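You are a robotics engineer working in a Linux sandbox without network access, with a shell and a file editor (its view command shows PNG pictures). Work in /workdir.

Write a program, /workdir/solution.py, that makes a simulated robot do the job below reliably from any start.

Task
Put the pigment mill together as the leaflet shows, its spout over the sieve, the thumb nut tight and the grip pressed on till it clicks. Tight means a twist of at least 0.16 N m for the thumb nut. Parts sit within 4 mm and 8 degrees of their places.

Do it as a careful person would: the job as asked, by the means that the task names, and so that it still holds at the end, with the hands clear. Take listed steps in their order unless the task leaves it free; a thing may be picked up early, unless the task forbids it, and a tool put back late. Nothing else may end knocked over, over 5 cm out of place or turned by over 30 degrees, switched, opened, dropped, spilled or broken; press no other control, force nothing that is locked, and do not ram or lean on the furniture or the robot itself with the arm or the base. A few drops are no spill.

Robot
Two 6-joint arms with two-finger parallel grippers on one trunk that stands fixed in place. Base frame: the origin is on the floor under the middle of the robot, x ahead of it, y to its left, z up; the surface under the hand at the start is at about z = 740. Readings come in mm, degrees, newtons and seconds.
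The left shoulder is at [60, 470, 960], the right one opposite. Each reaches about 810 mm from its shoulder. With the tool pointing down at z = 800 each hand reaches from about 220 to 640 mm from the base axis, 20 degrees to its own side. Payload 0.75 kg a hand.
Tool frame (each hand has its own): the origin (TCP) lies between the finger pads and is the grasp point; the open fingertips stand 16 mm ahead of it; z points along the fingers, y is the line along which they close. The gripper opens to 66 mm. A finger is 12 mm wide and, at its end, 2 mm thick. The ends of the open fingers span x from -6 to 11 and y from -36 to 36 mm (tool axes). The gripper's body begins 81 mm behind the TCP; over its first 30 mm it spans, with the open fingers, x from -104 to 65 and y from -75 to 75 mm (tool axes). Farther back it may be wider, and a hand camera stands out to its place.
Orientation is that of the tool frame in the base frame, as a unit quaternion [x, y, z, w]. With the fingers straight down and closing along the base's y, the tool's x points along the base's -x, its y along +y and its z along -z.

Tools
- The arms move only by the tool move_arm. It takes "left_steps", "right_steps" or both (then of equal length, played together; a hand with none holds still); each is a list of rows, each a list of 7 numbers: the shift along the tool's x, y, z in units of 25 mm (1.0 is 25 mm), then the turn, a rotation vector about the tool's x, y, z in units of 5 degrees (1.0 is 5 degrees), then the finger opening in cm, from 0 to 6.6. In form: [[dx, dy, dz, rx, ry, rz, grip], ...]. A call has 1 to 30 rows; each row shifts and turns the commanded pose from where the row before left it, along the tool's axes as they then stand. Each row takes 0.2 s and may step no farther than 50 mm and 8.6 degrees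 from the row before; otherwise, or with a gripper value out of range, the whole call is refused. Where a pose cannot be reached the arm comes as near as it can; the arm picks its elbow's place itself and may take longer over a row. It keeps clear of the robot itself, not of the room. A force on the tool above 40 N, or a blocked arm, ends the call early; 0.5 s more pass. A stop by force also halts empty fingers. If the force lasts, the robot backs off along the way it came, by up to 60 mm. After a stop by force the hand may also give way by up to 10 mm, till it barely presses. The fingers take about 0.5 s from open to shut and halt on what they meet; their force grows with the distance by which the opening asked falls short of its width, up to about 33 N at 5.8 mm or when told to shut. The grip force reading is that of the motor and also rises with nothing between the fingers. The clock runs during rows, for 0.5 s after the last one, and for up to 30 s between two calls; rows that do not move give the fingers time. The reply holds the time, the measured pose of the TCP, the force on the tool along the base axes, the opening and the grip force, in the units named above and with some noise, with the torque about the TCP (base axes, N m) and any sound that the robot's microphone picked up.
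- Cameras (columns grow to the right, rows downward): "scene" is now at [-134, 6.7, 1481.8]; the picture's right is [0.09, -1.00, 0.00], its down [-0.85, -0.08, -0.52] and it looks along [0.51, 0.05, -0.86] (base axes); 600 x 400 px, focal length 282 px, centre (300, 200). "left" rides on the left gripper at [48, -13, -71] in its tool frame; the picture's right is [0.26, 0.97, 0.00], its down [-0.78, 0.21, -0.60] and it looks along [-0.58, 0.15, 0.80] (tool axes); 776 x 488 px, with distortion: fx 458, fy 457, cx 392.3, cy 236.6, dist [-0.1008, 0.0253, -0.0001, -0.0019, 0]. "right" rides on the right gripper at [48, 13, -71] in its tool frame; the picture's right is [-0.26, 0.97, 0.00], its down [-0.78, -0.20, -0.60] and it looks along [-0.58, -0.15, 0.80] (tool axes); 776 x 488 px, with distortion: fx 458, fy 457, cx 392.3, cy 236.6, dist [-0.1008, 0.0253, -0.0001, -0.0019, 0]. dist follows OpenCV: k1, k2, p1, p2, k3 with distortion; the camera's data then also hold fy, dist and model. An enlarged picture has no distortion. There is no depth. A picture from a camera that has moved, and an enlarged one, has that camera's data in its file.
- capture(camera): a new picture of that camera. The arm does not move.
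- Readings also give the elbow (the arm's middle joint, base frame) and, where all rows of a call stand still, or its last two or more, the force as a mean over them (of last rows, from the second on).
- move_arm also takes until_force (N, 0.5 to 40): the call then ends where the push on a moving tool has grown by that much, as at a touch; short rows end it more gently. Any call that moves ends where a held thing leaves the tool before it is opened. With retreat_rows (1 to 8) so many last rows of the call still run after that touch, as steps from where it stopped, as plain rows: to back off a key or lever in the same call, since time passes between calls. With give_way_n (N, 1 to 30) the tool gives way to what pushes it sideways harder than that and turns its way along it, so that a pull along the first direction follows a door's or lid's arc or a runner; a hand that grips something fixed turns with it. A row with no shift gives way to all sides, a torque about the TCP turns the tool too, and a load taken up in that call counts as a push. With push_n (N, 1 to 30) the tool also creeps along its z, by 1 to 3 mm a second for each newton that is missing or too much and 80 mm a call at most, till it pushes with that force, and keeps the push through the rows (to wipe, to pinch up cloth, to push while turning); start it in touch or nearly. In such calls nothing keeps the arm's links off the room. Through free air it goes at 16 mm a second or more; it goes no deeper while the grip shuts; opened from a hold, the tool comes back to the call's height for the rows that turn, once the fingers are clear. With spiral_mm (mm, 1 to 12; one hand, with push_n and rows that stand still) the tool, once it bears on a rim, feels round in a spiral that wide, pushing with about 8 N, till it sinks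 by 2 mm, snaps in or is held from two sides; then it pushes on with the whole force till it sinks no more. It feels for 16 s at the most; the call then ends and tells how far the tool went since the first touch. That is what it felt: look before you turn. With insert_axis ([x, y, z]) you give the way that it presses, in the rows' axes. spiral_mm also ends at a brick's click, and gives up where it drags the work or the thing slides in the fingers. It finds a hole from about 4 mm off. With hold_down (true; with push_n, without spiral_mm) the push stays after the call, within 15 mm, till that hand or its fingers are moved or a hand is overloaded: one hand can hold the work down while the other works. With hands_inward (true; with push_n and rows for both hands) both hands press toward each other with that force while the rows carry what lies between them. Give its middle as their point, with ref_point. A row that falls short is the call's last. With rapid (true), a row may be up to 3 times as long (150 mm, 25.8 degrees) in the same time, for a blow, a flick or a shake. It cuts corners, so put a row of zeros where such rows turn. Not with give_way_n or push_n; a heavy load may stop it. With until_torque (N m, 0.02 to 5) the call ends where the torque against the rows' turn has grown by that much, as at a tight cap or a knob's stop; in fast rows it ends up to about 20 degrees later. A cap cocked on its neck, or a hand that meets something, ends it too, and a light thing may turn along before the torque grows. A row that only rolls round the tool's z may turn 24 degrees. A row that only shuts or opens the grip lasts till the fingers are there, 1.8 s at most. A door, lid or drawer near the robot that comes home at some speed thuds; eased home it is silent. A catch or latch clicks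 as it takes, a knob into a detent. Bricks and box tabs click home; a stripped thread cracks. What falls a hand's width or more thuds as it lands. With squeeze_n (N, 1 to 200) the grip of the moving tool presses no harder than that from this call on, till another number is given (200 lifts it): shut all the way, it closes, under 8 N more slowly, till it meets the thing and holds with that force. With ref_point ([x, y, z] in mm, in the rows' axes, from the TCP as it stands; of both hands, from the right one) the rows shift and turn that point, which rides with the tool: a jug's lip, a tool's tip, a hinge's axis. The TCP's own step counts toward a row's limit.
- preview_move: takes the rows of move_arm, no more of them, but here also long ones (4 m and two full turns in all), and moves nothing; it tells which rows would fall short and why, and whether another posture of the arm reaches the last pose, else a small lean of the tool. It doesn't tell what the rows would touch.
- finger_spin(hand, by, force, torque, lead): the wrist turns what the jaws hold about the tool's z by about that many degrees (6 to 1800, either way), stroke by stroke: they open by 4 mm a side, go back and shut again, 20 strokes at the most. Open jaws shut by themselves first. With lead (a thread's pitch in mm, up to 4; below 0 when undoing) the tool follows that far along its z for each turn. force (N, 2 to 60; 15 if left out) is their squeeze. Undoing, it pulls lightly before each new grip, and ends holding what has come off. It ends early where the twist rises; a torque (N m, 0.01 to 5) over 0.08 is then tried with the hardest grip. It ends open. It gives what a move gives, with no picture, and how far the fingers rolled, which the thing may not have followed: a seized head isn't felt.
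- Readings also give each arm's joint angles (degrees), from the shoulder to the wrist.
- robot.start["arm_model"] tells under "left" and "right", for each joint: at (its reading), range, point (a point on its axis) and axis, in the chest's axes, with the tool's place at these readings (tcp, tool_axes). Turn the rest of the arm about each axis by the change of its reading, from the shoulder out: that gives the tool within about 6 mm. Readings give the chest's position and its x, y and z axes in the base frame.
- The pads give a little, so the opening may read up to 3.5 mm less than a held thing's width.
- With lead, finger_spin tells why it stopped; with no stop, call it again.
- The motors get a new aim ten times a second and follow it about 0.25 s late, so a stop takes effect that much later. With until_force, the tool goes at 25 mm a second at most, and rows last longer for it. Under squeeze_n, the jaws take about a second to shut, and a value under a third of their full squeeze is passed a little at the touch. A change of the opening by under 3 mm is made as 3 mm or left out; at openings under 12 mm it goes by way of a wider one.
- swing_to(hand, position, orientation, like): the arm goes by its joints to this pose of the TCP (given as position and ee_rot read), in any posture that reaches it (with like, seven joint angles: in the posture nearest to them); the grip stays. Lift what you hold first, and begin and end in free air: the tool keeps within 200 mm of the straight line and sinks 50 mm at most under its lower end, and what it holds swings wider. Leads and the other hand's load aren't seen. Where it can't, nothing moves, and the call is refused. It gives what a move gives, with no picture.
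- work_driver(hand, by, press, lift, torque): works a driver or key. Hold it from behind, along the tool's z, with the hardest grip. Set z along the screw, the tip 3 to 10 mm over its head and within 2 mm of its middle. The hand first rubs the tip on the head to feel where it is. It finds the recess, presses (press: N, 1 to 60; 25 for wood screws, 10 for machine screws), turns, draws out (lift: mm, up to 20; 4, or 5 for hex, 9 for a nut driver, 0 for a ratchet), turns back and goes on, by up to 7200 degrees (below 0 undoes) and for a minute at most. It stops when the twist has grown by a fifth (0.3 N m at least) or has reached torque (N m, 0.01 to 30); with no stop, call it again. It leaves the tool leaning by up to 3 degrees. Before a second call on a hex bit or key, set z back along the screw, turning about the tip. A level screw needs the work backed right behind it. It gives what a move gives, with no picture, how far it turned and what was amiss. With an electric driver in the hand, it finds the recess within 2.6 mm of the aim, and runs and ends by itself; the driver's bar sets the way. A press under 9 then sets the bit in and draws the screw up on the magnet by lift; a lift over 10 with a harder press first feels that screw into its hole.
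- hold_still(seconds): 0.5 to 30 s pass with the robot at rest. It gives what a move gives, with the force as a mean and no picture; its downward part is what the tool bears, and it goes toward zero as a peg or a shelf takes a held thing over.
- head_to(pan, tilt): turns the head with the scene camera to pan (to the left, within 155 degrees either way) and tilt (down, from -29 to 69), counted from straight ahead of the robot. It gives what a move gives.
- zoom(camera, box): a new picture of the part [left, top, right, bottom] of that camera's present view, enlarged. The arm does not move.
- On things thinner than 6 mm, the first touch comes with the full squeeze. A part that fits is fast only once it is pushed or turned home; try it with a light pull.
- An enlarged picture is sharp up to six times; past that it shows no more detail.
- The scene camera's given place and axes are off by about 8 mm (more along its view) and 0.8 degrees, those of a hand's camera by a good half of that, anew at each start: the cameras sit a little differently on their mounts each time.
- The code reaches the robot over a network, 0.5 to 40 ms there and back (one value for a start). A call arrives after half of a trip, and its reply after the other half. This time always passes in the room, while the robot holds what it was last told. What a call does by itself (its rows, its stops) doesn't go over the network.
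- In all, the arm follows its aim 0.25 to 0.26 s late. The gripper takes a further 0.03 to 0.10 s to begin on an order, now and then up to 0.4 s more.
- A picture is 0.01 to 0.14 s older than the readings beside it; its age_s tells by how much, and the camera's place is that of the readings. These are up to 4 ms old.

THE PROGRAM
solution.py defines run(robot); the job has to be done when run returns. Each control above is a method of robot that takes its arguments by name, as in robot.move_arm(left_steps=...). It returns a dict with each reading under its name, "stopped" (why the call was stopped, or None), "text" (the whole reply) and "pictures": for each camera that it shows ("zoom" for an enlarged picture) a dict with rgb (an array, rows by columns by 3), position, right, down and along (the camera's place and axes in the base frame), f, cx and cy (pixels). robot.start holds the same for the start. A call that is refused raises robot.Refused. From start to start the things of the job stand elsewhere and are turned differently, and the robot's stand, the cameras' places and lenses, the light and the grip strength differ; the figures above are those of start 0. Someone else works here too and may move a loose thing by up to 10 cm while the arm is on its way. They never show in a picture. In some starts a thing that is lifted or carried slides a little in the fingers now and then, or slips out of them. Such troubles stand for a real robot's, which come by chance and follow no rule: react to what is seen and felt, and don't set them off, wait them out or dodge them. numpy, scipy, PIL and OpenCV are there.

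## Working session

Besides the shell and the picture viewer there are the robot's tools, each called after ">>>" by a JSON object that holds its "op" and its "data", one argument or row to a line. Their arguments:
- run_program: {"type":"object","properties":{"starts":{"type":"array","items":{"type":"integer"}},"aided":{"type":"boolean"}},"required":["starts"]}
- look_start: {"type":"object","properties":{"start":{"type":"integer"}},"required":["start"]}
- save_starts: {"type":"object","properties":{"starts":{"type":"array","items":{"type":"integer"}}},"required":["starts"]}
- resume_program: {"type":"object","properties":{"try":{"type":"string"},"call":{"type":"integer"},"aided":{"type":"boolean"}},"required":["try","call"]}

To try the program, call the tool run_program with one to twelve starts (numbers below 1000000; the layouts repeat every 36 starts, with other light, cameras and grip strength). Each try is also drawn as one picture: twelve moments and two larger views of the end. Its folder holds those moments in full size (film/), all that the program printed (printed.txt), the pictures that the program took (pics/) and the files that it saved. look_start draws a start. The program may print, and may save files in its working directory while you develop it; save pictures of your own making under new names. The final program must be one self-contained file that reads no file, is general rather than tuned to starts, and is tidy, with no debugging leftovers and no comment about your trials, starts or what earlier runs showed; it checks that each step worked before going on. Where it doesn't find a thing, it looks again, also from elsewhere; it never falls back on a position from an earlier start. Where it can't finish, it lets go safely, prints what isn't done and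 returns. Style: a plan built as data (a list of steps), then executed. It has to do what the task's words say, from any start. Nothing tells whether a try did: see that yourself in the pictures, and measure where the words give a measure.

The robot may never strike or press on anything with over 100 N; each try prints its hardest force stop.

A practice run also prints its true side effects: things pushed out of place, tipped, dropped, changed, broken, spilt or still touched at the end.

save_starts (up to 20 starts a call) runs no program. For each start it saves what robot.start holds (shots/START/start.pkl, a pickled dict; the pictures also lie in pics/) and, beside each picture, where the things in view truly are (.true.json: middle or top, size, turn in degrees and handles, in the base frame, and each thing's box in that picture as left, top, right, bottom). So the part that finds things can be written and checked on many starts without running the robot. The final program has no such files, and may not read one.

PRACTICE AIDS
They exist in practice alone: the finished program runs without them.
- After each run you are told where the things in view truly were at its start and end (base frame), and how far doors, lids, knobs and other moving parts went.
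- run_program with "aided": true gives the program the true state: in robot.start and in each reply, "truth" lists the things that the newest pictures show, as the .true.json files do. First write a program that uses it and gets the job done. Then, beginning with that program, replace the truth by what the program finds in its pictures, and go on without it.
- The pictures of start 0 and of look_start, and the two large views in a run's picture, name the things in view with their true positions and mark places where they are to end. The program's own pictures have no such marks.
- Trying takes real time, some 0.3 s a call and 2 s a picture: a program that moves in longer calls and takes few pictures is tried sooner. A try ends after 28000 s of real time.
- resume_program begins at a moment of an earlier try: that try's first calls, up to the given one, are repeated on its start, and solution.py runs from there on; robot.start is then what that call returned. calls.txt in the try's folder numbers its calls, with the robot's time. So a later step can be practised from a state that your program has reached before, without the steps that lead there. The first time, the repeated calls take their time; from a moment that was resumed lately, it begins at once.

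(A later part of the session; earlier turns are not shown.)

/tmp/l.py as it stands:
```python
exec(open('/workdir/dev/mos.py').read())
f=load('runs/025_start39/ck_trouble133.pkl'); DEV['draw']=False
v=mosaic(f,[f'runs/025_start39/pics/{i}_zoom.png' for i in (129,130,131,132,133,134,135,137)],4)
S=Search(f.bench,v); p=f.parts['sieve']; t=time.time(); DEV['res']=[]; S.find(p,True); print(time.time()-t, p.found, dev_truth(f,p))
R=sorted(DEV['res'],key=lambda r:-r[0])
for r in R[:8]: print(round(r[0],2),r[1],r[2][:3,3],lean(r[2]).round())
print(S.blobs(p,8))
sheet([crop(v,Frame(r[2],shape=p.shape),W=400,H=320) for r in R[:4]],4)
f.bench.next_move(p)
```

```bash
cd /workdir && cat src/c_shapes.py && cat dev/hooks.py dev/mos.py dev/mc.py dev/off.py dev/sum.py dev/det.py
```

```text
# ----------------------------------------------------------------------------
# The mill, its surroundings and the gripper. The stand's frame has its origin
# on the spindle at the board's top, and x toward the ring.
# ----------------------------------------------------------------------------

TABLE_HEIGHT = 740.0
TABLE_FRONT = 225.0
BOARD_THICKNESS = 12.0
BOARD = rectangle(-365, 435, -180, 120)
RING = (88.3, 0.0)
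PIN = (-78.6, 0.0)
SPINDLE_TOP = 167.0
PIN_TOP = 36.0
THREAD_START = 8.4
PITCH = 1.25
WIDE_OPEN = 66.0
CRANK_RESTS = ((241, 256, 38, 92, 0, 10), (339, 354, 38, 92, 0, 10))

# Brightness, redness and yellowness, as against the board. Shiny parts mirror other colours, too.
TABLE_TONE = (0.03, 0.165, 0.295)
TONES = {"cup": (0.05, -0.08, -0.14), "sieve": (-0.1, 0.11, 0.47), "pan": (-0.33, 0.43, 0.39),
         "bed stone": (-0.05, -0.08, -0.17), "runner stone": (-0.3, 0.46, 0.14), "crank": (-0.75, -0.08, -0.2),
         "collar": (-0.18, 0.15, 0.54), "thumb nut": (0.0, -0.08, -0.19), "grip": (-0.08, 0.225, 0.345)}
SHINE = {"sieve": 0.45, "thumb nut": 0.2}


def box(x0, x1, y0, y1, z0, z1):
    return bore(rectangle(x0, x1, y0, y1), z0, z1)


def stand_shape():
    s = Shape().prism(rectangle(-54.6, 134.7, -54.5, 54.5), 0, 10.4, top=0.4, foot=0.4, sides=0)
    s.lathe([(31.1, 11.8), (31.1, 17.2)], [1, 1], RING, bore(polygon(26.05, 20) + RING, 0, 30))
    s.circle(26.05, 17.2, RING).circle(26.05, 11.8, RING)
    s.lathe([(34, 11.8), (19.25, 23), (19.25, 65.8), (32, 65.8), (32, 69.8)], [0.5, 1, 0, 1, 1])
    s.prism(square(16), 69.8, 97).loop(at_height(square(12), 100), 0.5)
    s.solid(np.vstack([at_height(square(16), 97), at_height(square(12), 100)]))
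    return s.lathe([(3.68, 100), (3.68, 164.7), (2.6, SPINDLE_TOP)], [0, 0, 2], weight=2.5)


def bracket_shape():
    s = Shape()
    for (x, dx), dy in itertools.product(((-56.3, -1), (136.6, 1)), (-1, 1)):
        angle = (x, 56.25 * dy) + np.array([(10.1, 10.1), (-25, 10.1), (-25, 0), (0, 0), (0, -25), (10.1, -25)]) * (dx, dy)
        s.loop(at_height(angle, 6)).loop(at_height(angle, 0), 0.5)
        s.block(angle[[0, 1, 2, 3]], 0, 6).block(angle[[0, 3, 4, 5]], 0, 6)
    return s


def board_shape():
    return Shape().prism(BOARD, -BOARD_THICKNESS, 0, foot=0.5, sides=0)


def keep_out_shape():
    """The crank's rests, and room left to the leaflet behind the board and to the clutter beside it."""
    s = Shape().solid(box(*CRANK_RESTS[0])).solid(box(*CRANK_RESTS[1]))
    s.solid(np.vstack([at_height(rectangle(-220, 300, 200, 420), -12), at_height(rectangle(-220, 300, 255, 420), 265)]))
    return s.solid(np.vstack([at_height(rectangle(-900, -435, -190, 200), -12), at_height(rectangle(-900, -490, -130, 140), 130)]))


def ground(points):
    """The height of what bears things at these points, all in the board's frame."""
    x, y, height = points[..., 0], points[..., 1], np.full(points.shape[:-1], -BOARD_THICKNESS)
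    for x0, x1, y0, y1, _, top in ((*BOARD[:2, 0], *BOARD[1:3, 1], 0, 0), (-55, 135, -55, 55, 0, 11), *CRANK_RESTS):
        height[(x > x0 + 2) & (x < x1 - 2) & (y > y0 + 2) & (y < y1 - 2)] = top
    return height


def cup_shape():
    s = Shape().lathe([(25.25, 0), (25.25, 33.6)], [0.4, 1], hollow=bore(polygon(22, 20), 3.5, 60))
    return s.circle(22, 33.6).circle(22, 3.5, weight=0.2)


def sieve_shape():
    s = Shape().lathe([(20.6, 0), (20.6, 7.1), (26.1, 7.1), (26.1, 20.1)], [1, 0, 1, 1], hollow=bore(polygon(22.6, 20), 9.2, 60))
    return s.circle(22.6, 20.1).circle(22.6, 9.3, weight=0.7)


PAN_CORNERS = np.linspace(14, 346, 19)


def pan_shape():
    s = Shape()
    arc = np.c_[np.cos(np.radians(PAN_CORNERS)), np.sin(np.radians(PAN_CORNERS))]
    for corners, weight in ((at_height(arc * 52.5, 22.95), 1), (at_height(arc * 49.25, 22.95), 0.6), (at_height(arc * 49.25, 5.1), 0.6),
                            (at_height(polygon(51.7, 72), 0)[3:-2], 0.8)):
        for a, b in zip(corners, corners[1:]):
            s.line(a, b, weight)
    for side in (-1, 1):
        outer, inner = 14.5 * side, 11.6 * side
        for y, z in ((outer, 0), (outer, 19.65), (inner, 19.65), (inner, 5.1)):
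            s.line((52, y, z), (78.25, y, z), 1.6)
        s.line((78.25, outer, 0), (78.25, outer, 19.65)).line((78.25, inner, 5.1), (78.25, inner, 19.65))
    s.line((78.25, -14.5, 0), (78.25, 14.5, 0)).line((78.25, -11.6, 5.1), (78.25, 11.6, 5.1))
    s.solid(box(50, 78.25, -14.5, 14.5, 0, 19.65), box(0, 99, -11.6, 11.6, 5.1, 60))
    s.block(arc * 52.5, 0, 22.95, bore(arc * 49.25, 5.1, 60))
    return s.loop(at_height(square(17), 5.1), 1.5).loop(at_height(square(17), 0), 1.5)


def bed_stone_shape():
    s = Shape().lathe([(29.1, 0), (29.1, 30.7), (28.05, 31.3)], [1, 1, 0.6])
    return s.loop(at_height(square(16.65), 31.3), 2.5).loop(at_height(square(16.65), 0), 1.5)


def runner_shape():
    s = Shape().lathe([(29.0, 0), (29.0, 23.95)], [1, 1]).circle(4.4, 0)
    return s.prism(square(23.6), 23.95, 33.85, foot=0.5, sides=0.5).loop(at_height(square(10), 33.85))


def crank_shape():
    s = Shape().prism(square(37.95), 0, 11.7, hollow=bore(square(25.2), -9, 30))
    s.loop(at_height(square(25.2), 11.7)).loop(at_height(square(25.2), 0))
    s.prism(rectangle(-88.4, -18.95, -9, 9), 0, 11.2)
    s.solid(box(18.95, 26, -9, 9, 0, 11.2))
    s.lathe([(15.95, 0), (15.95, 14.2), (10, 17.5)], [1, 0.4, 0], (39.6, 0))
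    return s.lathe([(3.95, 11.2), (3.95, 33), (1.9, PIN_TOP)], [0, 0, 1], PIN, weight=2)


def collar_shape():
    return Shape().lathe([(17.12, 0), (17.12, 13.95)], [1, 1]).circle(4.4, 13.95).circle(4.4, 0)


def nut_shape():
    s = Shape().prism(polygon(16.3, 12), 5, 17.1, sides=0.15).circle(4.1, 17.1, weight=2.5).circle(4.1, 0, weight=2.5)
    return s.lathe([(9.3, 0), (9.3, 5)], [1, 0])


def grip_shape():
    return Shape().lathe([(11.1, 0), (11.15, 24), (13.6, 32.6), (13.55, 44.6), (7.85, 50.6)], [1, 0, 0, 0.4, 0.7]).circle(4.3, 0)


BLADE_TIP = at_height(rectangle(-2.8, 7.1, 0, 1.75), 16)
BLADE_ROOT = at_height(rectangle(-21.2, 17.1, 5.1, 24.5), -35)
FINGER_ROOT = (-28, 23, 5, 30, -70, -30)


def finger_shape(side):
    """The finger on this side of the tool's y, measured from its pad."""
    tip, root = BLADE_TIP * (1, side, 1), BLADE_ROOT * (1, side, 1)
    s = Shape().line(tip[1], tip[0]).line(tip[0], root[0]).line(tip[1], tip[2]).line(tip[2], 0.2 * tip[2] + 0.8 * root[2])
    s.solid(np.vstack([tip, root])).solid(box(*FINGER_ROOT) * (1, side, 1))
    s.slack = -0.6
    return s


def hand_boxes(side):
    """The rail, the motor, the camera and the bracket opposite it, in the tool's frame."""
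    return [(-26, 26, -76, 76, -100, -70), (-30, 30, -28, 28, -165, -100),
            (26, 68, 13 * side - 16, 13 * side + 16, -90, -60), (-112, -30, -30, 30, -150, -100)]


def skin(x0, x1, y0, y1, z0, z1, spacing=15):
    """Points spread over the faces of a box."""
    lines = [np.linspace(a, b, int(np.ceil((b - a) / spacing)) + 1) for a, b in ((x0, x1), (y0, y1), (z0, z1))]
    points = np.stack(np.meshgrid(*lines), -1).reshape(-1, 3)
    return points[((points == points.min(0)) | (points == points.max(0))).any(1)]


def gripper_feelers(side, opening):
    """Points on the gripper, each with the room that it wants around it."""
    tip, root = (np.vstack([quad, (quad + np.roll(quad, 1, 0))[1::2] / 2]) for quad in (BLADE_TIP, BLADE_ROOT))
    finger = [np.c_[tip + t * (root - tip), np.full(6, 0.3 + 2.5 * t)] for t in (0, 0.12, 0.25, 0.45, 0.7, 1)]
    finger = np.vstack(finger + [np.insert(skin(*FINGER_ROOT, spacing=18), 3, 4, 1)]) + (0, opening / 2, 0, 0)
    hand = np.insert(np.vstack([skin(*b) for b in hand_boxes(side)]), 3, 8, 1)
    return np.vstack([finger, finger * (1, -1, 1, 1), hand])


def tool_turn(azimuth, tilt):
    """The tool pointing down, then tilted toward the azimuth with its camera underneath."""
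    return rz(azimuth) @ ry(-tilt) @ ry(180)


def grasp_at(point, azimuth, tilt, pad):
    """The tool's pose with a point between its pads, pad mm beyond the tool's origin."""
    return shift(*point) @ tool_turn(azimuth, tilt) @ shift(-1.5, 0, -pad)


class Part(Frame):
    """A part of the mill, with its place on the stand and the ways to hold it.

    seat: its foot in the stand's frame. base: the part that locates it there, if not the stand.
    symmetry: the turn after which it is the same, 0 if round. play: how far it can sit off its seat (mm, degrees).
    entry: how far above the seat it begins to fit closely; clear: where it is free of everything.
    holds: (point between the pads, tool azimuths, how far out on the fingers that point lies), the preferred first.
    width: between the pads."""

    def __init__(self, name, shape, mass, seat, base, symmetry, play, entry, clear, width, holds):
        super().__init__(np.eye(4), shape=shape)
        self.name, self.mass, self.seat, self.base = name, mass, shift(*seat), base
        self.symmetry, self.play, self.entry, self.clear = symmetry, play, entry, clear
        self.height = shape.corners[:, 2].max()
        self.radius = norm(shape.corners[:, :2], axis=1).max()
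        self.girth = shape.corners[:, 1].max()
        self.middle = np.array([0, 0, self.height / 2])
        self.width, self.opening = width, min(width + 16, WIDE_OPEN)
        self.hold, _, self.pad = holds[0]
        self.found = self.on_mill = self.seated = self.checked = False
        self.missed_at, self.taken_from = [], None
        grasps, kinds, costs = [], [], []
        for i, (point, azimuths, pad) in enumerate(holds):
            for azimuth, tilt in itertools.product(azimuths, np.arange(-135, 136, 7.5)):
                grasps.append(grasp_at(point, azimuth, tilt, pad))
                kinds.append((i, tilt, azimuth % symmetry if symmetry else 0))
                costs.append(0.8 * (pad != self.pad or point[2] != self.hold[2]))
        self.grasps, self.grasp_costs = np.array(grasps), np.array(costs)
        self.kinds = np.unique(np.round(kinds, 3), axis=0, return_inverse=True)[1].ravel()

    @property
    def centre(self):
        return apply(self.world, self.middle)

    def nearest(self, target):
        """The target, turned about its axis as far toward the part's present turn as its symmetry allows."""
        yaw = twist(inv(target) @ self.world)
        return target @ rz(round(yaw / self.symmetry) * self.symmetry if self.symmetry else yaw)


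def mill_parts():
    facets = (PAN_CORNERS[2:-1] + PAN_CORNERS[1:-2]) / 2
    rim = [(apply(rz(a), (50.2, 0, 15)), (a - 90, a + 90), 9) for a in facets]

    def across(*places, azimuths=range(0, 360, 15)):
        return [((0, 0, z), azimuths, pad) for z, pad in places]

    def spindle(z):
        return SPINDLE_TOP - z

    parts = [
        Part("cup", cup_shape(), 0.04, (*RING, 11.8), None, 0, (0.5, 1), 5.4, 5.4, 50.5, across((22, 4), (25, 10))),
        Part("sieve", sieve_shape(), 0.04, (*RING, 38.5), "cup", 0, (1.0, 1), 7.1, 7.1, 52, across((15, 10.5), (16.5, 13))),
        Part("pan", pan_shape(), 0.15, (0, 0, 70.1), None, 360, (0.3, 2), 29.9, spindle(70.1), 3.3, rim),
        Part("bed stone", bed_stone_shape(), 0.22, (0, 0, 75.7), None, 90, (0.25, 1), 24.3, spindle(75.7), 58, across((21, 4), (23, 10))),
        Part("runner stone", runner_shape(), 0.2, (0, 0, 107), None, 90, (0.4, 3), spindle(107), spindle(107), 58, across((15, 7), (17, 11))),
        Part("crank", crank_shape(), 0.15, (0, 0, 131.1), "runner stone", 360, (0.7, 3), 9.8, spindle(131.1), 38, across((9.5, 12), azimuths=(0, 180))),
        Part("collar", collar_shape(), 0.09, (0, 0, 143.1), None, 0, (0.35, 1), spindle(143.1), spindle(143.1), 34, across((9.5, 12), (11, 13.5))),
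        Part("thumb nut", nut_shape(), 0.07, (0, 0, 157), None, 0, (0.2, 5), spindle(157), spindle(157), 31.5, across((11.5, 10.5), (13, 13))),
        Part("grip", grip_shape(), 0.02, (*PIN, 142.8), "crank", 0, (0.7, 1), PIN_TOP - 11.7, PIN_TOP - 11.7, 22.2,
             across((15, 9), (15, 12), azimuths=range(0, 360, 10))),
    ]
    return {part.name: part for part in parts}



# ---------------- DEV HOOKS ----------------
import pickle, time, os, traceback, sys
np.set_printoptions(precision=2, suppress=True, linewidth=250)
DEV = dict(n=0, calls=0, t=0, truth={}, log=None, t0=time.time(), draw=True)
def log(*a):
    if DEV['log'] is None: DEV['log'] = open('log.txt', 'w')
    print(f"[{DEV['calls']} {DEV['t']:.0f}s {time.time()-DEV['t0']:.0f}]", *a, file=DEV['log'], flush=True)
def dev_reply(control, arguments, reply):
    DEV['calls'] += 1; DEV['t'] = reply.get('t', DEV['t']); DEV['last'] = reply
    for t in reply.get('truth', []): DEV['truth'][t['name']] = t
    extra = [l for l in reply['text'].split('\n') if not l.startswith(('t:', 'left', 'right', 'chest', 'head'))]
    if control not in ('capture', 'zoom') and (extra or reply['stopped']): log('REPLY', control, reply['stopped'], extra)
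def dev_save(tag, data):
    DEV['n'] += 1; pickle.dump(data, open(f"{DEV['n']:03d}_{tag}.pkl", 'wb'))
def dev_draw(tag, view, bodies, things, info=''):
    DEV['n'] += 1
    if info != '': log(f"#{DEV['n']}", tag, *[np.round(x, 2) for x in info])
    if not DEV['draw']: return
    k = 2 if view.size[0] < 1000 else 1
    im = cv2.resize(np.ascontiguousarray(view.rgb), None, fx=k, fy=k, interpolation=cv2.INTER_CUBIC)
    for i, b in enumerate(bodies):
        for p in outline(view, b, things, spacing=6, most=700)[1]:
            cv2.circle(im, tuple(np.round(((p + .5) * k - .5) * 8).astype(int).tolist()), 10, (0, 255, 0) if i == 0 else (0, 255, 255), -1, cv2.LINE_AA, 3)
    os.makedirs('v', exist_ok=True); cv2.imwrite(f"v/{DEV['n']:03d}_{tag.replace(' ', '_')}.jpg", im[..., ::-1], [1, 88])
TRUE = {'cup': 'china cup', 'sieve': 'brass sieve', 'pan': 'copper pan', 'bed stone': 'grey bed stone', 'runner stone': 'red runner stone', 'crank': 'crank arm', 'collar': 'brass collar', 'thumb nut': 'thumb nut', 'grip': 'wooden grip'}
def true_pose(part, t, az=0):
    c = part.shape.corners; mid = (c.min(0) + c.max(0)) / 2
    return pose(t['centre']) @ (rz(az) @ ry(t['tilt']) @ rz(-az) if t['tilt'] else np.eye(4)) @ rz(t['yaw']) @ pose(-mid)
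def dev_view(png, frame, f, c, dist, size):
    if png is None:
        v = View.__new__(View); v.__dict__.update(frame=frame, f=f, centre=c, dist=dist, size=size, maps={}); return v
    return View(dict(rgb=cv2.imdecode(png, 1), f=f[0], fy=f[1], cx=c[0] + .5, cy=c[1] + .5, dist=dist), frame)
class P(pickle.Pickler):
    keep = ()
    def persistent_id(s, o):
        if o is DEV['robot']: return 'robot'
    def reducer_override(s, o):
        if type(o) is View: return dev_view, (cv2.imencode('.png', o.rgb)[1] if any(o is v for v in s.keep) else None, o.frame, o.f, o.centre, o.dist, o.size)
        if type(o) is Part: return Part.__new__, (Part,), {k: v for k, v in o.__dict__.items() if k not in ('grasps', 'kinds', 'grasp_costs', 'shape')}
        return NotImplemented
def dev_dump(path, data, views=()):
    import types
    m = types.ModuleType('<run_path>'); m.__dict__.update(globals()); sys.modules['<run_path>'] = m
    p = P(open(path, 'wb')); p.keep = views; p.dump(data)
def dev_case(f, arm, part, views, rough):
    if not DEV['draw']: return
    os.makedirs('c', exist_ok=True); dev_dump(f"c/{DEV['calls']:04d}_{part.name.replace(' ', '_')}.pkl", (f, arm, part, views, rough, DEV['truth']), views)
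def freshen(f):
    fresh = mill_parts()
    for n, p in f.parts.items():
        for k, v in fresh[n].__dict__.items():
            if k not in ('T', 'parent', 'found', 'seated', 'on_mill', 'missed_at', 'taken_from') or k not in p.__dict__: p.__dict__[k] = v
    f.bench.stand.shape = stand_shape()
    return f
class U(pickle.Unpickler):
    def persistent_load(s, pid): return DEV['robot']
    def find_class(s, m, n): return globals()[n] if m == '<run_path>' else super().find_class(m, n)
def checkpoint(f, tag):
    dev_dump(f"ck_{tag.replace(' ', '_')}.pkl", (f, DEV['calls'], DEV['truth'])); log('CHECKPOINT', tag, DEV['calls'])
def restore(path):
    f, DEV['calls'], DEV['truth'] = U(open(path, 'rb')).load()
    for a in f.arms: a.read(DEV['robot'].start)
    return freshen(f)
def lag(a): return backward(a.side, a.aim) - a.q
def main(robot, body):
    DEV['robot'] = robot
    for t in robot.start.get('truth', []): DEV['truth'][t['name']] = t
    try: body(robot)
    except Exception: log(traceback.format_exc()); print(traceback.format_exc()[-200:])
    pickle.dump(DEV.get('lag', []), open('lag.pkl', 'wb'))
def run(robot): main(robot, body)
def dev_truth(f, part):
    T = DEV['truth']; t = T.get(TRUE[part.name])
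    if t is None or 'mill stand' not in T: return ''
    s = T['mill stand']; S = pose(s['centre']) @ rz(s['yaw']) @ shift(-40, 0, -83)
    c = part.shape.corners; mine = inv(f.bench.stand.world) @ part.world
    return f"true {apply(inv(S), t['centre'])} yaw {wrap(t['yaw'] - s['yaw'], part.symmetry or 360):.0f} tilt {t['tilt']} | mine {apply(mine, (c.min(0) + c.max(0)) / 2)} yaw {wrap(heading(mine[:3, 0]), part.symmetry or 360):.1f} tilt {lean(mine):.1f}"
exec(open('/workdir/dev/ds.py').read())
import json
def picture(path):
    j=json.load(open(path[:-4]+'.json')); j=j.get('camera',j) if isinstance(j.get('camera'),dict) else j
    j['rgb']=cv2.imread(path)[...,::-1]; return j
def mosaic(f,paths,cols):
    t=[picture(p) for p in paths]; p=dict(t[0]); p['rgb']=np.vstack([np.hstack([x['rgb'] for x in t[i:i+cols]]) for i in range(0,len(t),cols)]); return View(p,f.lookout.eye)
exec(open('/workdir/dev/off.py').read())
import io
DEV['log']=io.StringIO()
f=load('runs/023_start40/ck_3.pkl'); b=f.bench
for a in f.arms: a.calibration[:]=0; a.trim=np.eye(4); a.q=PARKED.copy(); a.tool.T=a.tool_at(a.q)
rng=np.random.default_rng(int(sys.argv[1])); N=int(sys.argv[2]); mode=sys.argv[3]; names=[n for n in f.parts if len(sys.argv)<5 or any(a in n for a in sys.argv[4:])]
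ST=[(474,-200),(474,-50),(474,0),(474,50),(474,150),(524,-50),(524,0),(524,50),(574,0),(574,50),(524,100),(574,-50),(474,-100),(474,100)]
if mode=='far': ST=[(574,y) for y in range(-200,151,50)]; mode='up'
def drop(p,x,y,R):
    p.parent=None; p.T=pose((x,y,900))@R@pose(-p.middle)
    pts=apply(inv(b.board.world),apply(p.T,p.shape.skin)); g=ground(pts)
    p.T=lifted(p.T,-(pts[:,2]-g).min()); return np.ptp(g)
order=list(f.parts)
for n in names:
    bad=0; costs=[]; t0=time.time(); legs=0
    for _ in range(N):
        sx,sy=ST[rng.integers(len(ST))]; b.board.T=b.stand.T=shift(sx,sy+40,752)@rz(-90)
        for k,m in enumerate(order):
            q=f.parts[m]; q.found=q.seated=k<order.index(n)
            if q.seated: q.parent=None; q.T=b.stand.T@q.seat; b.set_seated(q)
        p=f.parts[n]; p.found=True; p.on_mill=False
        while True:
            left=n in('pan','bed stone','runner stone','collar')
            x=sx+(rng.uniform(30,130) if n=='pan' else rng.uniform(-140,160) if left else rng.uniform(-230,175)); y=sy+(rng.uniform(140,420) if left else rng.uniform(-470,50))
            R=rz(rng.uniform(0,360))
            if n=='crank': x,y,R=sx+65,sy-270,rz(-90)
            if mode=='side' or (n=='grip' and mode=='up'): R=R@rx(85 if n=='grip' else 90)@rz(rng.uniform(0,360))
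            if mode=='down': R=R@rx(180)
            e=drop(p,x,y,R)
            if n=='crank' or (e==0 and x<715 and x>240 and min(norm(np.array([x-60,y-s])) for s in(-470,470))<655 and clearance(apply(p.T,p.shape.skin)[None],np.zeros(len(p.shape.skin)),[t for t in b.obstacles(p)[2:] if t is not b.board])[0]>8): break
        try:
            mv=b.next_move(p,-FIRST_STROKE if n=='thumb nut' else 0)
            if mv is None: t1=time.time(); sh=b.best_shove(p); print('  shove',n,(sx,sy),p.centre,p.T[:3,2],sh[0].name,sh[1][:3,2],sh[2],round(time.time()-t1))
            else: legs+=not mv.last; costs.append(float(DEV['log'].getvalue().split('route '+n)[-1].split()[0]))
        except Trouble: bad+=1; print('  fail',n,(sx,sy),p.centre,p.T[:3,2])
    print(n,'bad',bad,'of',N,'2legs',legs,'cost',np.percentile(costs or [0],[50,90,100]).round(1),'t',round((time.time()-t0)/N,1),flush=True)
import glob,sys
exec(''.join(open(f).read() for f in sorted(glob.glob('/workdir/src/*.py')))+open('/workdir/dev/hooks.py').read())
DEV['log']=sys.stdout
class Fake:
    start=None
DEV['robot']=Fake()
def load(path):
    return freshen(U(open(path,'rb')).load()[0])
import sys,re,glob
for d in sorted(glob.glob(f'runs/{sys.argv[1]}_start*')):
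    L=open(d+'/log.txt').read().split('\n'); print('==',d,L[-2][:22])
    for l in L:
        if 'TROUBLE' in l or 'Traceback' in l or 'fell short' in l: print('  ',l[:200])
        elif 'REPLY' in l and 'torque grew' not in l and 'snap' not in l: print('  ',l[:160])
    print('   stirs',sum('stirred' in l for l in L),'heights',sum('] height' in l for l in L),'thread',sum('] thread' in l for l in L),'push',[re.search(r'push (\S+)',l)[1] for l in L if '] push' in l and l.endswith('True')],'routes',[float(re.search(r' ([\d.]+) \[\(',l)[1]) for l in L if '] route' in l])
exec(open('/workdir/dev/sv.py').read())
GT,_=pickle.load(open('/workdir/data/survey/gt.pkl','rb'))
ORDER=['pan','crank','runner stone','cup','bed stone','sieve','collar','grip','thumb nut']
ims=[]; DEV['log']=open('/dev/null','w'); DEV['all']=False
for n in map(int,sys.argv[2:]):
    f,v,s=survey(n); t0=time.time(); S=Search(f.bench,v); out=[]
    tr=s['truth']; st=tr['mill stand']; move=f.bench.stand.T@inv(pose(st['centre'])@rz(st['yaw'])@shift(-40,0,-83))
    for k in sorted(ORDER,key=lambda k:-f.parts[k].radius):
        p=f.parts[k]; DEV['res']=[]; S.find(p); sc=DEV['score']
        t=tr[TRUE[k]]; c=p.shape.corners; d=apply(p.T,(c.min(0)+c.max(0))/2)-apply(move,t['centre'])
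        best=max(DEV['res'],key=lambda r:r[0],default=(0,0))
        other=max([r[0] for r in DEV['res'] if norm(r[2][:3,3]-p.T[:3,3])>60],default=0)
        alt=max([r[0] for r in DEV['res'] if norm(r[2][:3,3]-p.T[:3,3])<=60 and angle_between(r[2][:3,2],p.T[:3,2])>20],default=0)
        dy=wrap(twist(inv(move)@p.T)-t['yaw'],p.symmetry) if p.symmetry else 0
        bad=norm(d)>4 or abs(lean(p.T)-t['tilt'])>6 or abs(dy)>6 or sc<.5 or other>sc-.2
        if bad: print(n,k,f'{sc:.2f}',best[1],f'other {other:.2f} alt {alt:.2f}',d,f"tilt {lean(p.T):.0f}/{t['tilt']} dyaw {dy:.0f}"); ims.append(crop(v,p,W=300,H=240)); o=max([r for r in DEV['res'] if norm(r[2][:3,3]-p.T[:3,3])>60],key=lambda r:r[0],default=(0,0,p.T)); ims.append(crop(v,Frame(o[2],shape=p.shape),W=300,H=240)); print('    other',o[1],o[2][:3,3],lean(o[2]).round())
        p.found=False; T=p.T; bl=S.blobs(p,12); rank=np.argmin(norm(bl-apply(GT[n][k],p.middle),axis=1)); p.found=sc>.5; out.append(f'{sc:.2f}/{other:.2f}/{alt:.2f}#{rank}')
    print(n,f'{time.time()-t0:.0f}s',*out,flush=True)
if ims: sheet(ims,6,f'/tmp/m{sys.argv[1]}.jpg')
```

```bash
cd /workdir && sed -i 's/(129,130,131,132,133,134,135,137)/range(155,163)/' /tmp/l.py && ls runs/025_start39/pics | sed -n '300,330p' | tr '\n' ' '; grep -n "" runs/025_start39/log.txt | sed -n '75,125p' | cut -c1-200; python3 /tmp/l.py
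```

```text
75:[120 193s 370] #34 spot sieve 0.8 [ 0.09 -1.17  1.08 -1.51  0.18 -0.64]
76:[120 193s 371]    true [  60. -194.    5.] yaw -73 tilt 23 | mine [  59.79 -194.29    5.99] yaw 89.2 tilt 22.9
77:[122 195s 373] #35 spot sieve 0.78 [-0.15  0.23  0.29  0.09 -0.05  0.04]
78:[122 195s 373]    true [  60. -194.    5.] yaw -73 tilt 23 | mine [  59.58 -194.44    6.28] yaw 89.2 tilt 23.0
79:[123 197s 375]   settle [-0.49  0.46 -0.4   0.02  0.14  0.16]
80:[124 198s 378] width 51.0
81:[126 201s 386] #36 hand sieve 0.78 [-0.62  0.19 -0.34 -0.3  -0.21  0.07]
82:[127 205s 392] REPLY move_arm stopped in row 12 (left hand): the held thing left the tool; the commanded pose is now the measured one ['stopped in row 12 (left hand): the held thing left the tool; 
83:[128 206s 393] TROUBLE place (<<run_path>.Fitter object at 0x7f49db3b5d30>, 'sieve') the left arm was stopped: stopped in row 12 (left hand): the held thing left the tool; the commanded pose is now
84:[133 215s 401] CHECKPOINT trouble133 133
85:[141 215s 416] find sieve 0.49 [388.11  88.59 832.91] 22.0 
86:[143 226s 427] find sieve 0.45 [388.11  88.59 832.91] 22.0 
87:[145 232s 436] find sieve 0.46 [388.11  88.59 832.91] 22.0 
88:[147 240s 448] find sieve 0.24 [388.11  88.59 832.91] 22.0 
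89:[149 250s 460] find sieve 0.46 [388.11  88.59 832.91] 22.0 
90:[153 263s 475] find sieve 0.5 [232.16   9.79 767.25] 100.0 
91:[153 263s 479] route sieve 2.55 [(np.float64(2.55), 'left')] [array([222.26,  10.  , 768.94]), array([473.8 , 104.05, 790.5 ])]
92:[153 263s 479]  grasp left z [-0.53  0.01 -0.85] -> [ 0.8   0.47 -0.38] q [59.61 55.54 62.35 23.3  79.73 48.35] [ 63.54  58.03  68.86 -73.76  76.53 125.22] skew 0.0
93:[157 279s 493] #38 spot sieve 0.42 [ -2.8  -22.62   0.68   0.3    1.61   1.5 ]
94:[157 279s 493]    true [ 87. -84.  18.] yaw -36 tilt 28 | mine [ 202.51 -245.62   15.65] yaw 179.7 tilt 101.3
95:[157 279s 493] TROUBLE place (<<run_path>.Fitter object at 0x7f49db3b5d30>, 'sieve') the sieve is not where it was 
96:[161 288s 499] CHECKPOINT trouble161 161
97:[169 288s 513] find sieve 0.5 [232.16   9.79 767.25] 100.0 
98:[171 299s 526] find sieve 0.48 [232.16   9.79 767.25] 100.0 
99:[175 311s 540] find sieve 0.4 [232.16   9.79 767.25] 100.0 
100:[179 322s 555] find sieve 0.49 [232.16   9.79 767.25] 100.0 
101:[181 331s 566] find sieve 0.39 [232.16   9.79 767.25] 100.0 
102:[185 346s 583] find sieve 0.59 [ 403.32 -275.08  765.8 ] 83.0 
103:[185 346s 584] route sieve 1.91 [(np.float64(1.91), 'right')] [array([ 403.55, -265.1 ,  764.57]), array([473.79, 104.05, 790.5 ])]
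104:[185 346s 584]  grasp right z [ 0.01  0.51 -0.86] -> [ 0.2   0.77 -0.61] q [  13.68   26.74  121.03   56.66   36.81 -121.06] [ 47.26  58.56  58.27  59.37  26.05 106.95] skew 0.0
105:[187 355s 593] #40 spot sieve 0.18 [ -1.68  31.9   12.87   3.85  -3.53 -85.17]
106:[187 355s 593]    true [ 87. -84.  18.] yaw -36 tilt 28 | mine [425.36 -85.22  25.85] yaw 2.9 tilt 87.7
107:[187 355s 593] TROUBLE place (<<run_path>.Fitter object at 0x7f49db3b5d30>, 'sieve') the sieve is not where it was 
108:[191 364s 600] CHECKPOINT trouble191 191
109:[199 364s 614] find sieve 0.49 [ 403.32 -275.08  765.8 ] 83.0 
110:[201 374s 625] find sieve 0.41 [ 403.32 -275.08  765.8 ] 83.0 
111:[204 385s 642] find sieve 0.58 [ 552.59 -251.3   766.79] 97.0 
112:[204 385s 643] route sieve 4.89 [(np.float64(4.89), 'right')] [array([ 552.65, -261.28,  767.95]), array([473.79, 104.06, 790.5 ])]
113:[204 385s 643]  grasp right z [ 0.26 -0.48 -0.84] -> [ 0.23  0.89 -0.38] q [ 36.09  55.36  62.9  -33.65  71.37 -36.73] [  46.11   59.33   66.29  111.96   28.34 -124.91] skew 0.0
114:[206 393s 652] #42 spot sieve 0.44 [-10.91   2.7   11.55  -3.12  -0.03  -0.26]
115:[206 393s 652]    true [ 87. -84.  18.] yaw -36 tilt 28 | mine [441.68  64.5   25.81] yaw -90.3 tilt 99.7
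116:[206 393s 652] TROUBLE place (<<run_path>.Fitter object at 0x7f49db3b5d30>, 'sieve') the sieve lies otherwise than planned for 
117:[211 404s 661] CHECKPOINT trouble211 211
118:[219 404s 665] confirm sieve 0.4 [  7.09  -1.43 -10.27  -4.21   0.74   4.35]
119:[219 404s 675] find sieve 0.49 [ 541.72 -248.68  777.8 ] 100.0 
120:[221 417s 688] find sieve 0.49 [ 541.72 -248.68  777.8 ] 100.0 
121:[224 427s 704] find sieve 0.4 [ 541.72 -248.68  777.8 ] 100.0 
122:[228 441s 717] find sieve 0.24 [ 541.72 -248.68  777.8 ] 100.0 
123:[230 449s 730] find sieve 0.48 [ 541.72 -248.68  777.8 ] 100.0 
124:[232 456s 743] find sieve 0.48 [ 541.72 -248.68  777.8 ] 100.0 
125:[234 464s 757] find sieve 0.5 [294.22 487.61 777.87] 91.0 
[0 0s 6] find sieve 0.72 [388.66 104.64 770.16] 28.0 
4.205544471740723 True 
0.72 [0.75 0.64 1.  ] [384.69 102.11 761.28] 28.0
0.71 [0.74 0.63 1.  ] [384.84 102.12 761.11] 28.0
0.71 [0.74 0.64 1.  ] [385.03 102.17 760.83] 28.0
0.71 [0.74 0.63 1.  ] [384.62 102.08 761.4 ] 28.0
0.71 [0.74 0.64 1.  ] [384.69 102.08 761.3 ] 28.0
0.5 [0.54 0.64 0.99] [373.47  99.71 776.18] 81.0
0.38 [0.38 0.54 0.85] [388.68 102.04 754.28] 8.0
0.38 [0.38 0.54 0.85] [389.06 102.38 754.02] 7.0
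[[ 395.08  106.88  760.  ]
 [ 544.65 -244.74  760.03]
 [ 314.76 -263.6   760.02]
 [ 384.49  631.83  759.97]
 [ 427.31  577.08  759.97]
 [ 547.66  517.79  759.98]
 [ 584.13  693.01  759.97]
 [ 722.95  468.82  759.99]]
[0 0s 11] route sieve 0.19 [(0.19, 'left')] [[385.0, 102.0, 761.0], [474.0, 104.0, 790.0]]
```

```bash
cd /workdir && grep -h "] #[0-9]* spot" runs/02[345]_start*/log.txt | sed -E 's/.* spot ([a-z ]+) ([0-9.]+) .*/\1 \2/' | python3 -c "
import sys,collections,numpy as np
d=collections.defaultdict(list)
for l in sys.stdin:
    *n,s=l.split(); d[' '.join(n)].append(float(s))
for k,v in d.items(): print(k,len(v),sorted(v)[:10],np.median(v))
"; grep -h "] #[0-9]* hand" runs/02[345]_start*/log.txt | sed -E 's/.* hand ([a-z ]+) ([0-9.]+) .*/\1 \2/' | python3 -c "
import sys,collections,numpy as np
d=collections.defaultdict(list)
for l in sys.stdin:
    *n,s=l.split(); d[' '.join(n)].append(float(s))
for k,v in d.items(): print('hand',k,len(v),sorted(v)[:6],np.median(v))
"; grep -h "] find " runs/02[345]_start*/log.txt | grep -v "39/" | sed -E 's/.* find ([a-z ]+) ([0-9.]+) .*/\1 \2/' | python3 -c "
import sys,collections,numpy as np
d=collections.defaultdict(list)
for l in sys.stdin:
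    *n,s=l.split(); d[' '.join(n)].append(float(s))
for k,v in d.items(): print('find',k,len(v),sorted(v)[:8],np.median(v))
"
```

```text
cup 42 [0.09, 0.17, 0.52, 0.65, 0.71, 0.77, 0.79, 0.82, 0.84, 0.85] 0.88
sieve 42 [0.16, 0.18, 0.42, 0.44, 0.51, 0.71, 0.72, 0.74, 0.74, 0.75] 0.865
pan 43 [0.14, 0.52, 0.61, 0.73, 0.76, 0.78, 0.82, 0.82, 0.83, 0.83] 0.87
bed stone 37 [0.17, 0.73, 0.73, 0.78, 0.78, 0.78, 0.78, 0.79, 0.8, 0.8] 0.82
runner stone 32 [0.76, 0.76, 0.77, 0.77, 0.78, 0.78, 0.78, 0.78, 0.79, 0.79] 0.8
crank 44 [0.63, 0.63, 0.63, 0.64, 0.64, 0.64, 0.64, 0.64, 0.64, 0.65] 0.68
collar 35 [0.16, 0.81, 0.84, 0.84, 0.85, 0.85, 0.85, 0.86, 0.86, 0.87] 0.9
thumb nut 40 [0.7, 0.71, 0.73, 0.73, 0.73, 0.73, 0.73, 0.73, 0.74, 0.74] 0.8
grip 38 [0.66, 0.68, 0.69, 0.69, 0.7, 0.71, 0.72, 0.74, 0.74, 0.74] 0.845
hand cup 58 [0.53, 0.56, 0.61, 0.63, 0.65, 0.7] 0.835
hand sieve 55 [0.59, 0.66, 0.67, 0.71, 0.73, 0.74] 0.83
hand pan 130 [0.16, 0.16, 0.17, 0.17, 0.17, 0.18] 0.78
hand bed stone 67 [0.47, 0.5, 0.66, 0.68, 0.71, 0.72] 0.76
hand runner stone 48 [0.61, 0.63, 0.64, 0.66, 0.68, 0.68] 0.75
hand crank 76 [0.55, 0.57, 0.58, 0.59, 0.59, 0.6] 0.65
hand collar 50 [0.75, 0.77, 0.79, 0.8, 0.8, 0.82] 0.87
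hand thumb nut 53 [0.58, 0.6, 0.6, 0.61, 0.65, 0.66] 0.78
hand grip 51 [0.56, 0.61, 0.61, 0.62, 0.63, 0.64] 0.74
find crank 19 [0.69, 0.7, 0.7, 0.71, 0.71, 0.72, 0.72, 0.72] 0.73
find pan 100 [0.0, 0.0, 0.0, 0.0, 0.0, 0.0, 0.0, 0.0] 0.0
find bed stone 22 [0.75, 0.76, 0.76, 0.76, 0.77, 0.77, 0.78, 0.78] 0.79
find runner stone 19 [0.77, 0.8, 0.84, 0.85, 0.85, 0.86, 0.86, 0.87] 0.88
find sieve 50 [0.24, 0.24, 0.26, 0.32, 0.39, 0.4, 0.4, 0.4] 0.49
find cup 22 [0.79, 0.79, 0.84, 0.86, 0.86, 0.86, 0.86, 0.87] 0.89
find collar 20 [0.79, 0.8, 0.8, 0.82, 0.83, 0.84, 0.84, 0.84] 0.86
find thumb nut 21 [0.64, 0.68, 0.68, 0.69, 0.71, 0.71, 0.72, 0.72] 0.75
find grip 88 [0.21, 0.22, 0.22, 0.22, 0.22, 0.22, 0.23, 0.23] 0.4
```

```bash
cd /workdir && grep -c "find pan 0.0" runs/02[345]_start*/log.txt | grep -v ":0"; grep -A1 -E "spot (cup|sieve|pan) 0\.(5|6)" runs/02[345]_start*/log.txt | cut -c1-220; grep -E "hand pan 0\.1" runs/02[345]_start*/log.txt | cut -d: -f1 | uniq -c
```

```text
runs/023_start37/log.txt:45
runs/023_start42/log.txt:36
runs/025_start43/log.txt:[77 122s 245] #16 spot cup 0.65 [-0.33 -1.39 -0.15 -0.07 -0.67  0.02]
runs/025_start43/log.txt-[77 122s 245]    true [318. 136.  12.] yaw 15 tilt 22 | mine [320.64 134.5   12.08] yaw 89.4 tilt 21.2
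runs/025_start43/log.txt:[79 124s 249] #17 spot cup 0.52 [ 1.78 -0.45 -0.28 -0.17 -0.93  0.08]
runs/025_start43/log.txt-[79 124s 249]    true [318. 136.  12.] yaw 15 tilt 22 | mine [321.05 136.02  11.9 ] yaw 89.4 tilt 20.2
--
runs/025_start43/log.txt:[168 282s 522] #52 spot pan 0.61 [-1.67  4.2   1.78 -2.89 -0.28  2.25]
runs/025_start43/log.txt-[168 282s 522]    true [-252.   68.   11.] yaw -95 tilt 0 | mine [-256.64   69.27   12.54] yaw -93.1 tilt 2.9
runs/025_start43/log.txt:[170 284s 545] #53 spot pan 0.52 [ 0.38  0.81  0.71 -0.01 -0.47 -1.21]
runs/025_start43/log.txt-[170 284s 545]    true [-252.   68.   11.] yaw -95 tilt 0 | mine [-257.72   69.6    13.14] yaw -94.3 tilt 3.0
--
runs/025_start46/log.txt:[154 223s 444] #36 spot sieve 0.51 [-1.71  2.82 -1.09  3.39 -3.54  2.38]
runs/025_start46/log.txt-[154 223s 444]    true [ 145. -190.    6.] yaw 149 tilt 28 | mine [ 143.12 -193.2     4.73] yaw 91.2 tilt 31.5
      9 runs/023_start42/log.txt
```

```bash
cd /workdir && cat dev/m.py; python3 - <<'E'
import cv2,glob,numpy as np
fs=[glob.glob(p)[0] for p in ('runs/025_start43/v/017*','runs/025_start43/v/052*','runs/025_start43/v/053*','runs/025_start46/v/036*')]
ims=[cv2.resize(cv2.imread(f),(900,566),interpolation=cv2.INTER_AREA) for f in fs]
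cv2.imwrite('/tmp/m.jpg',np.vstack([np.hstack(ims[:2]),np.hstack(ims[2:])]))
E
```

```text
import sys,glob,cv2,numpy as np
# usage: m.py rundir n1 n2 ... [-w width] -> /tmp/m.jpg
a=sys.argv[1:]; w=900
if '-w' in a: i=a.index('-w'); w=int(a[i+1]); del a[i:i+2]
d=glob.glob('/workdir/runs/'+a[0]+'*')[0]; ims=[]
for n in a[1:]:
    p=glob.glob(f'{d}/v/{int(n):03d}_*')[0] if n.isdigit() else glob.glob(f'{d}/{n}*')[0]
    im=cv2.imread(p); im=cv2.resize(im,(w,int(w*488/776)),interpolation=cv2.INTER_AREA); cv2.putText(im,p.split('/')[-1],(5,18),0,.55,(255,255,255),2); ims.append(im)
c=2 if w>650 else 3
while len(ims)%c: ims.append(ims[0]*0)
cv2.imwrite('/tmp/m.jpg',np.vstack([np.hstack(ims[i:i+c]) for i in range(0,len(ims),c)]),[1,88])
```

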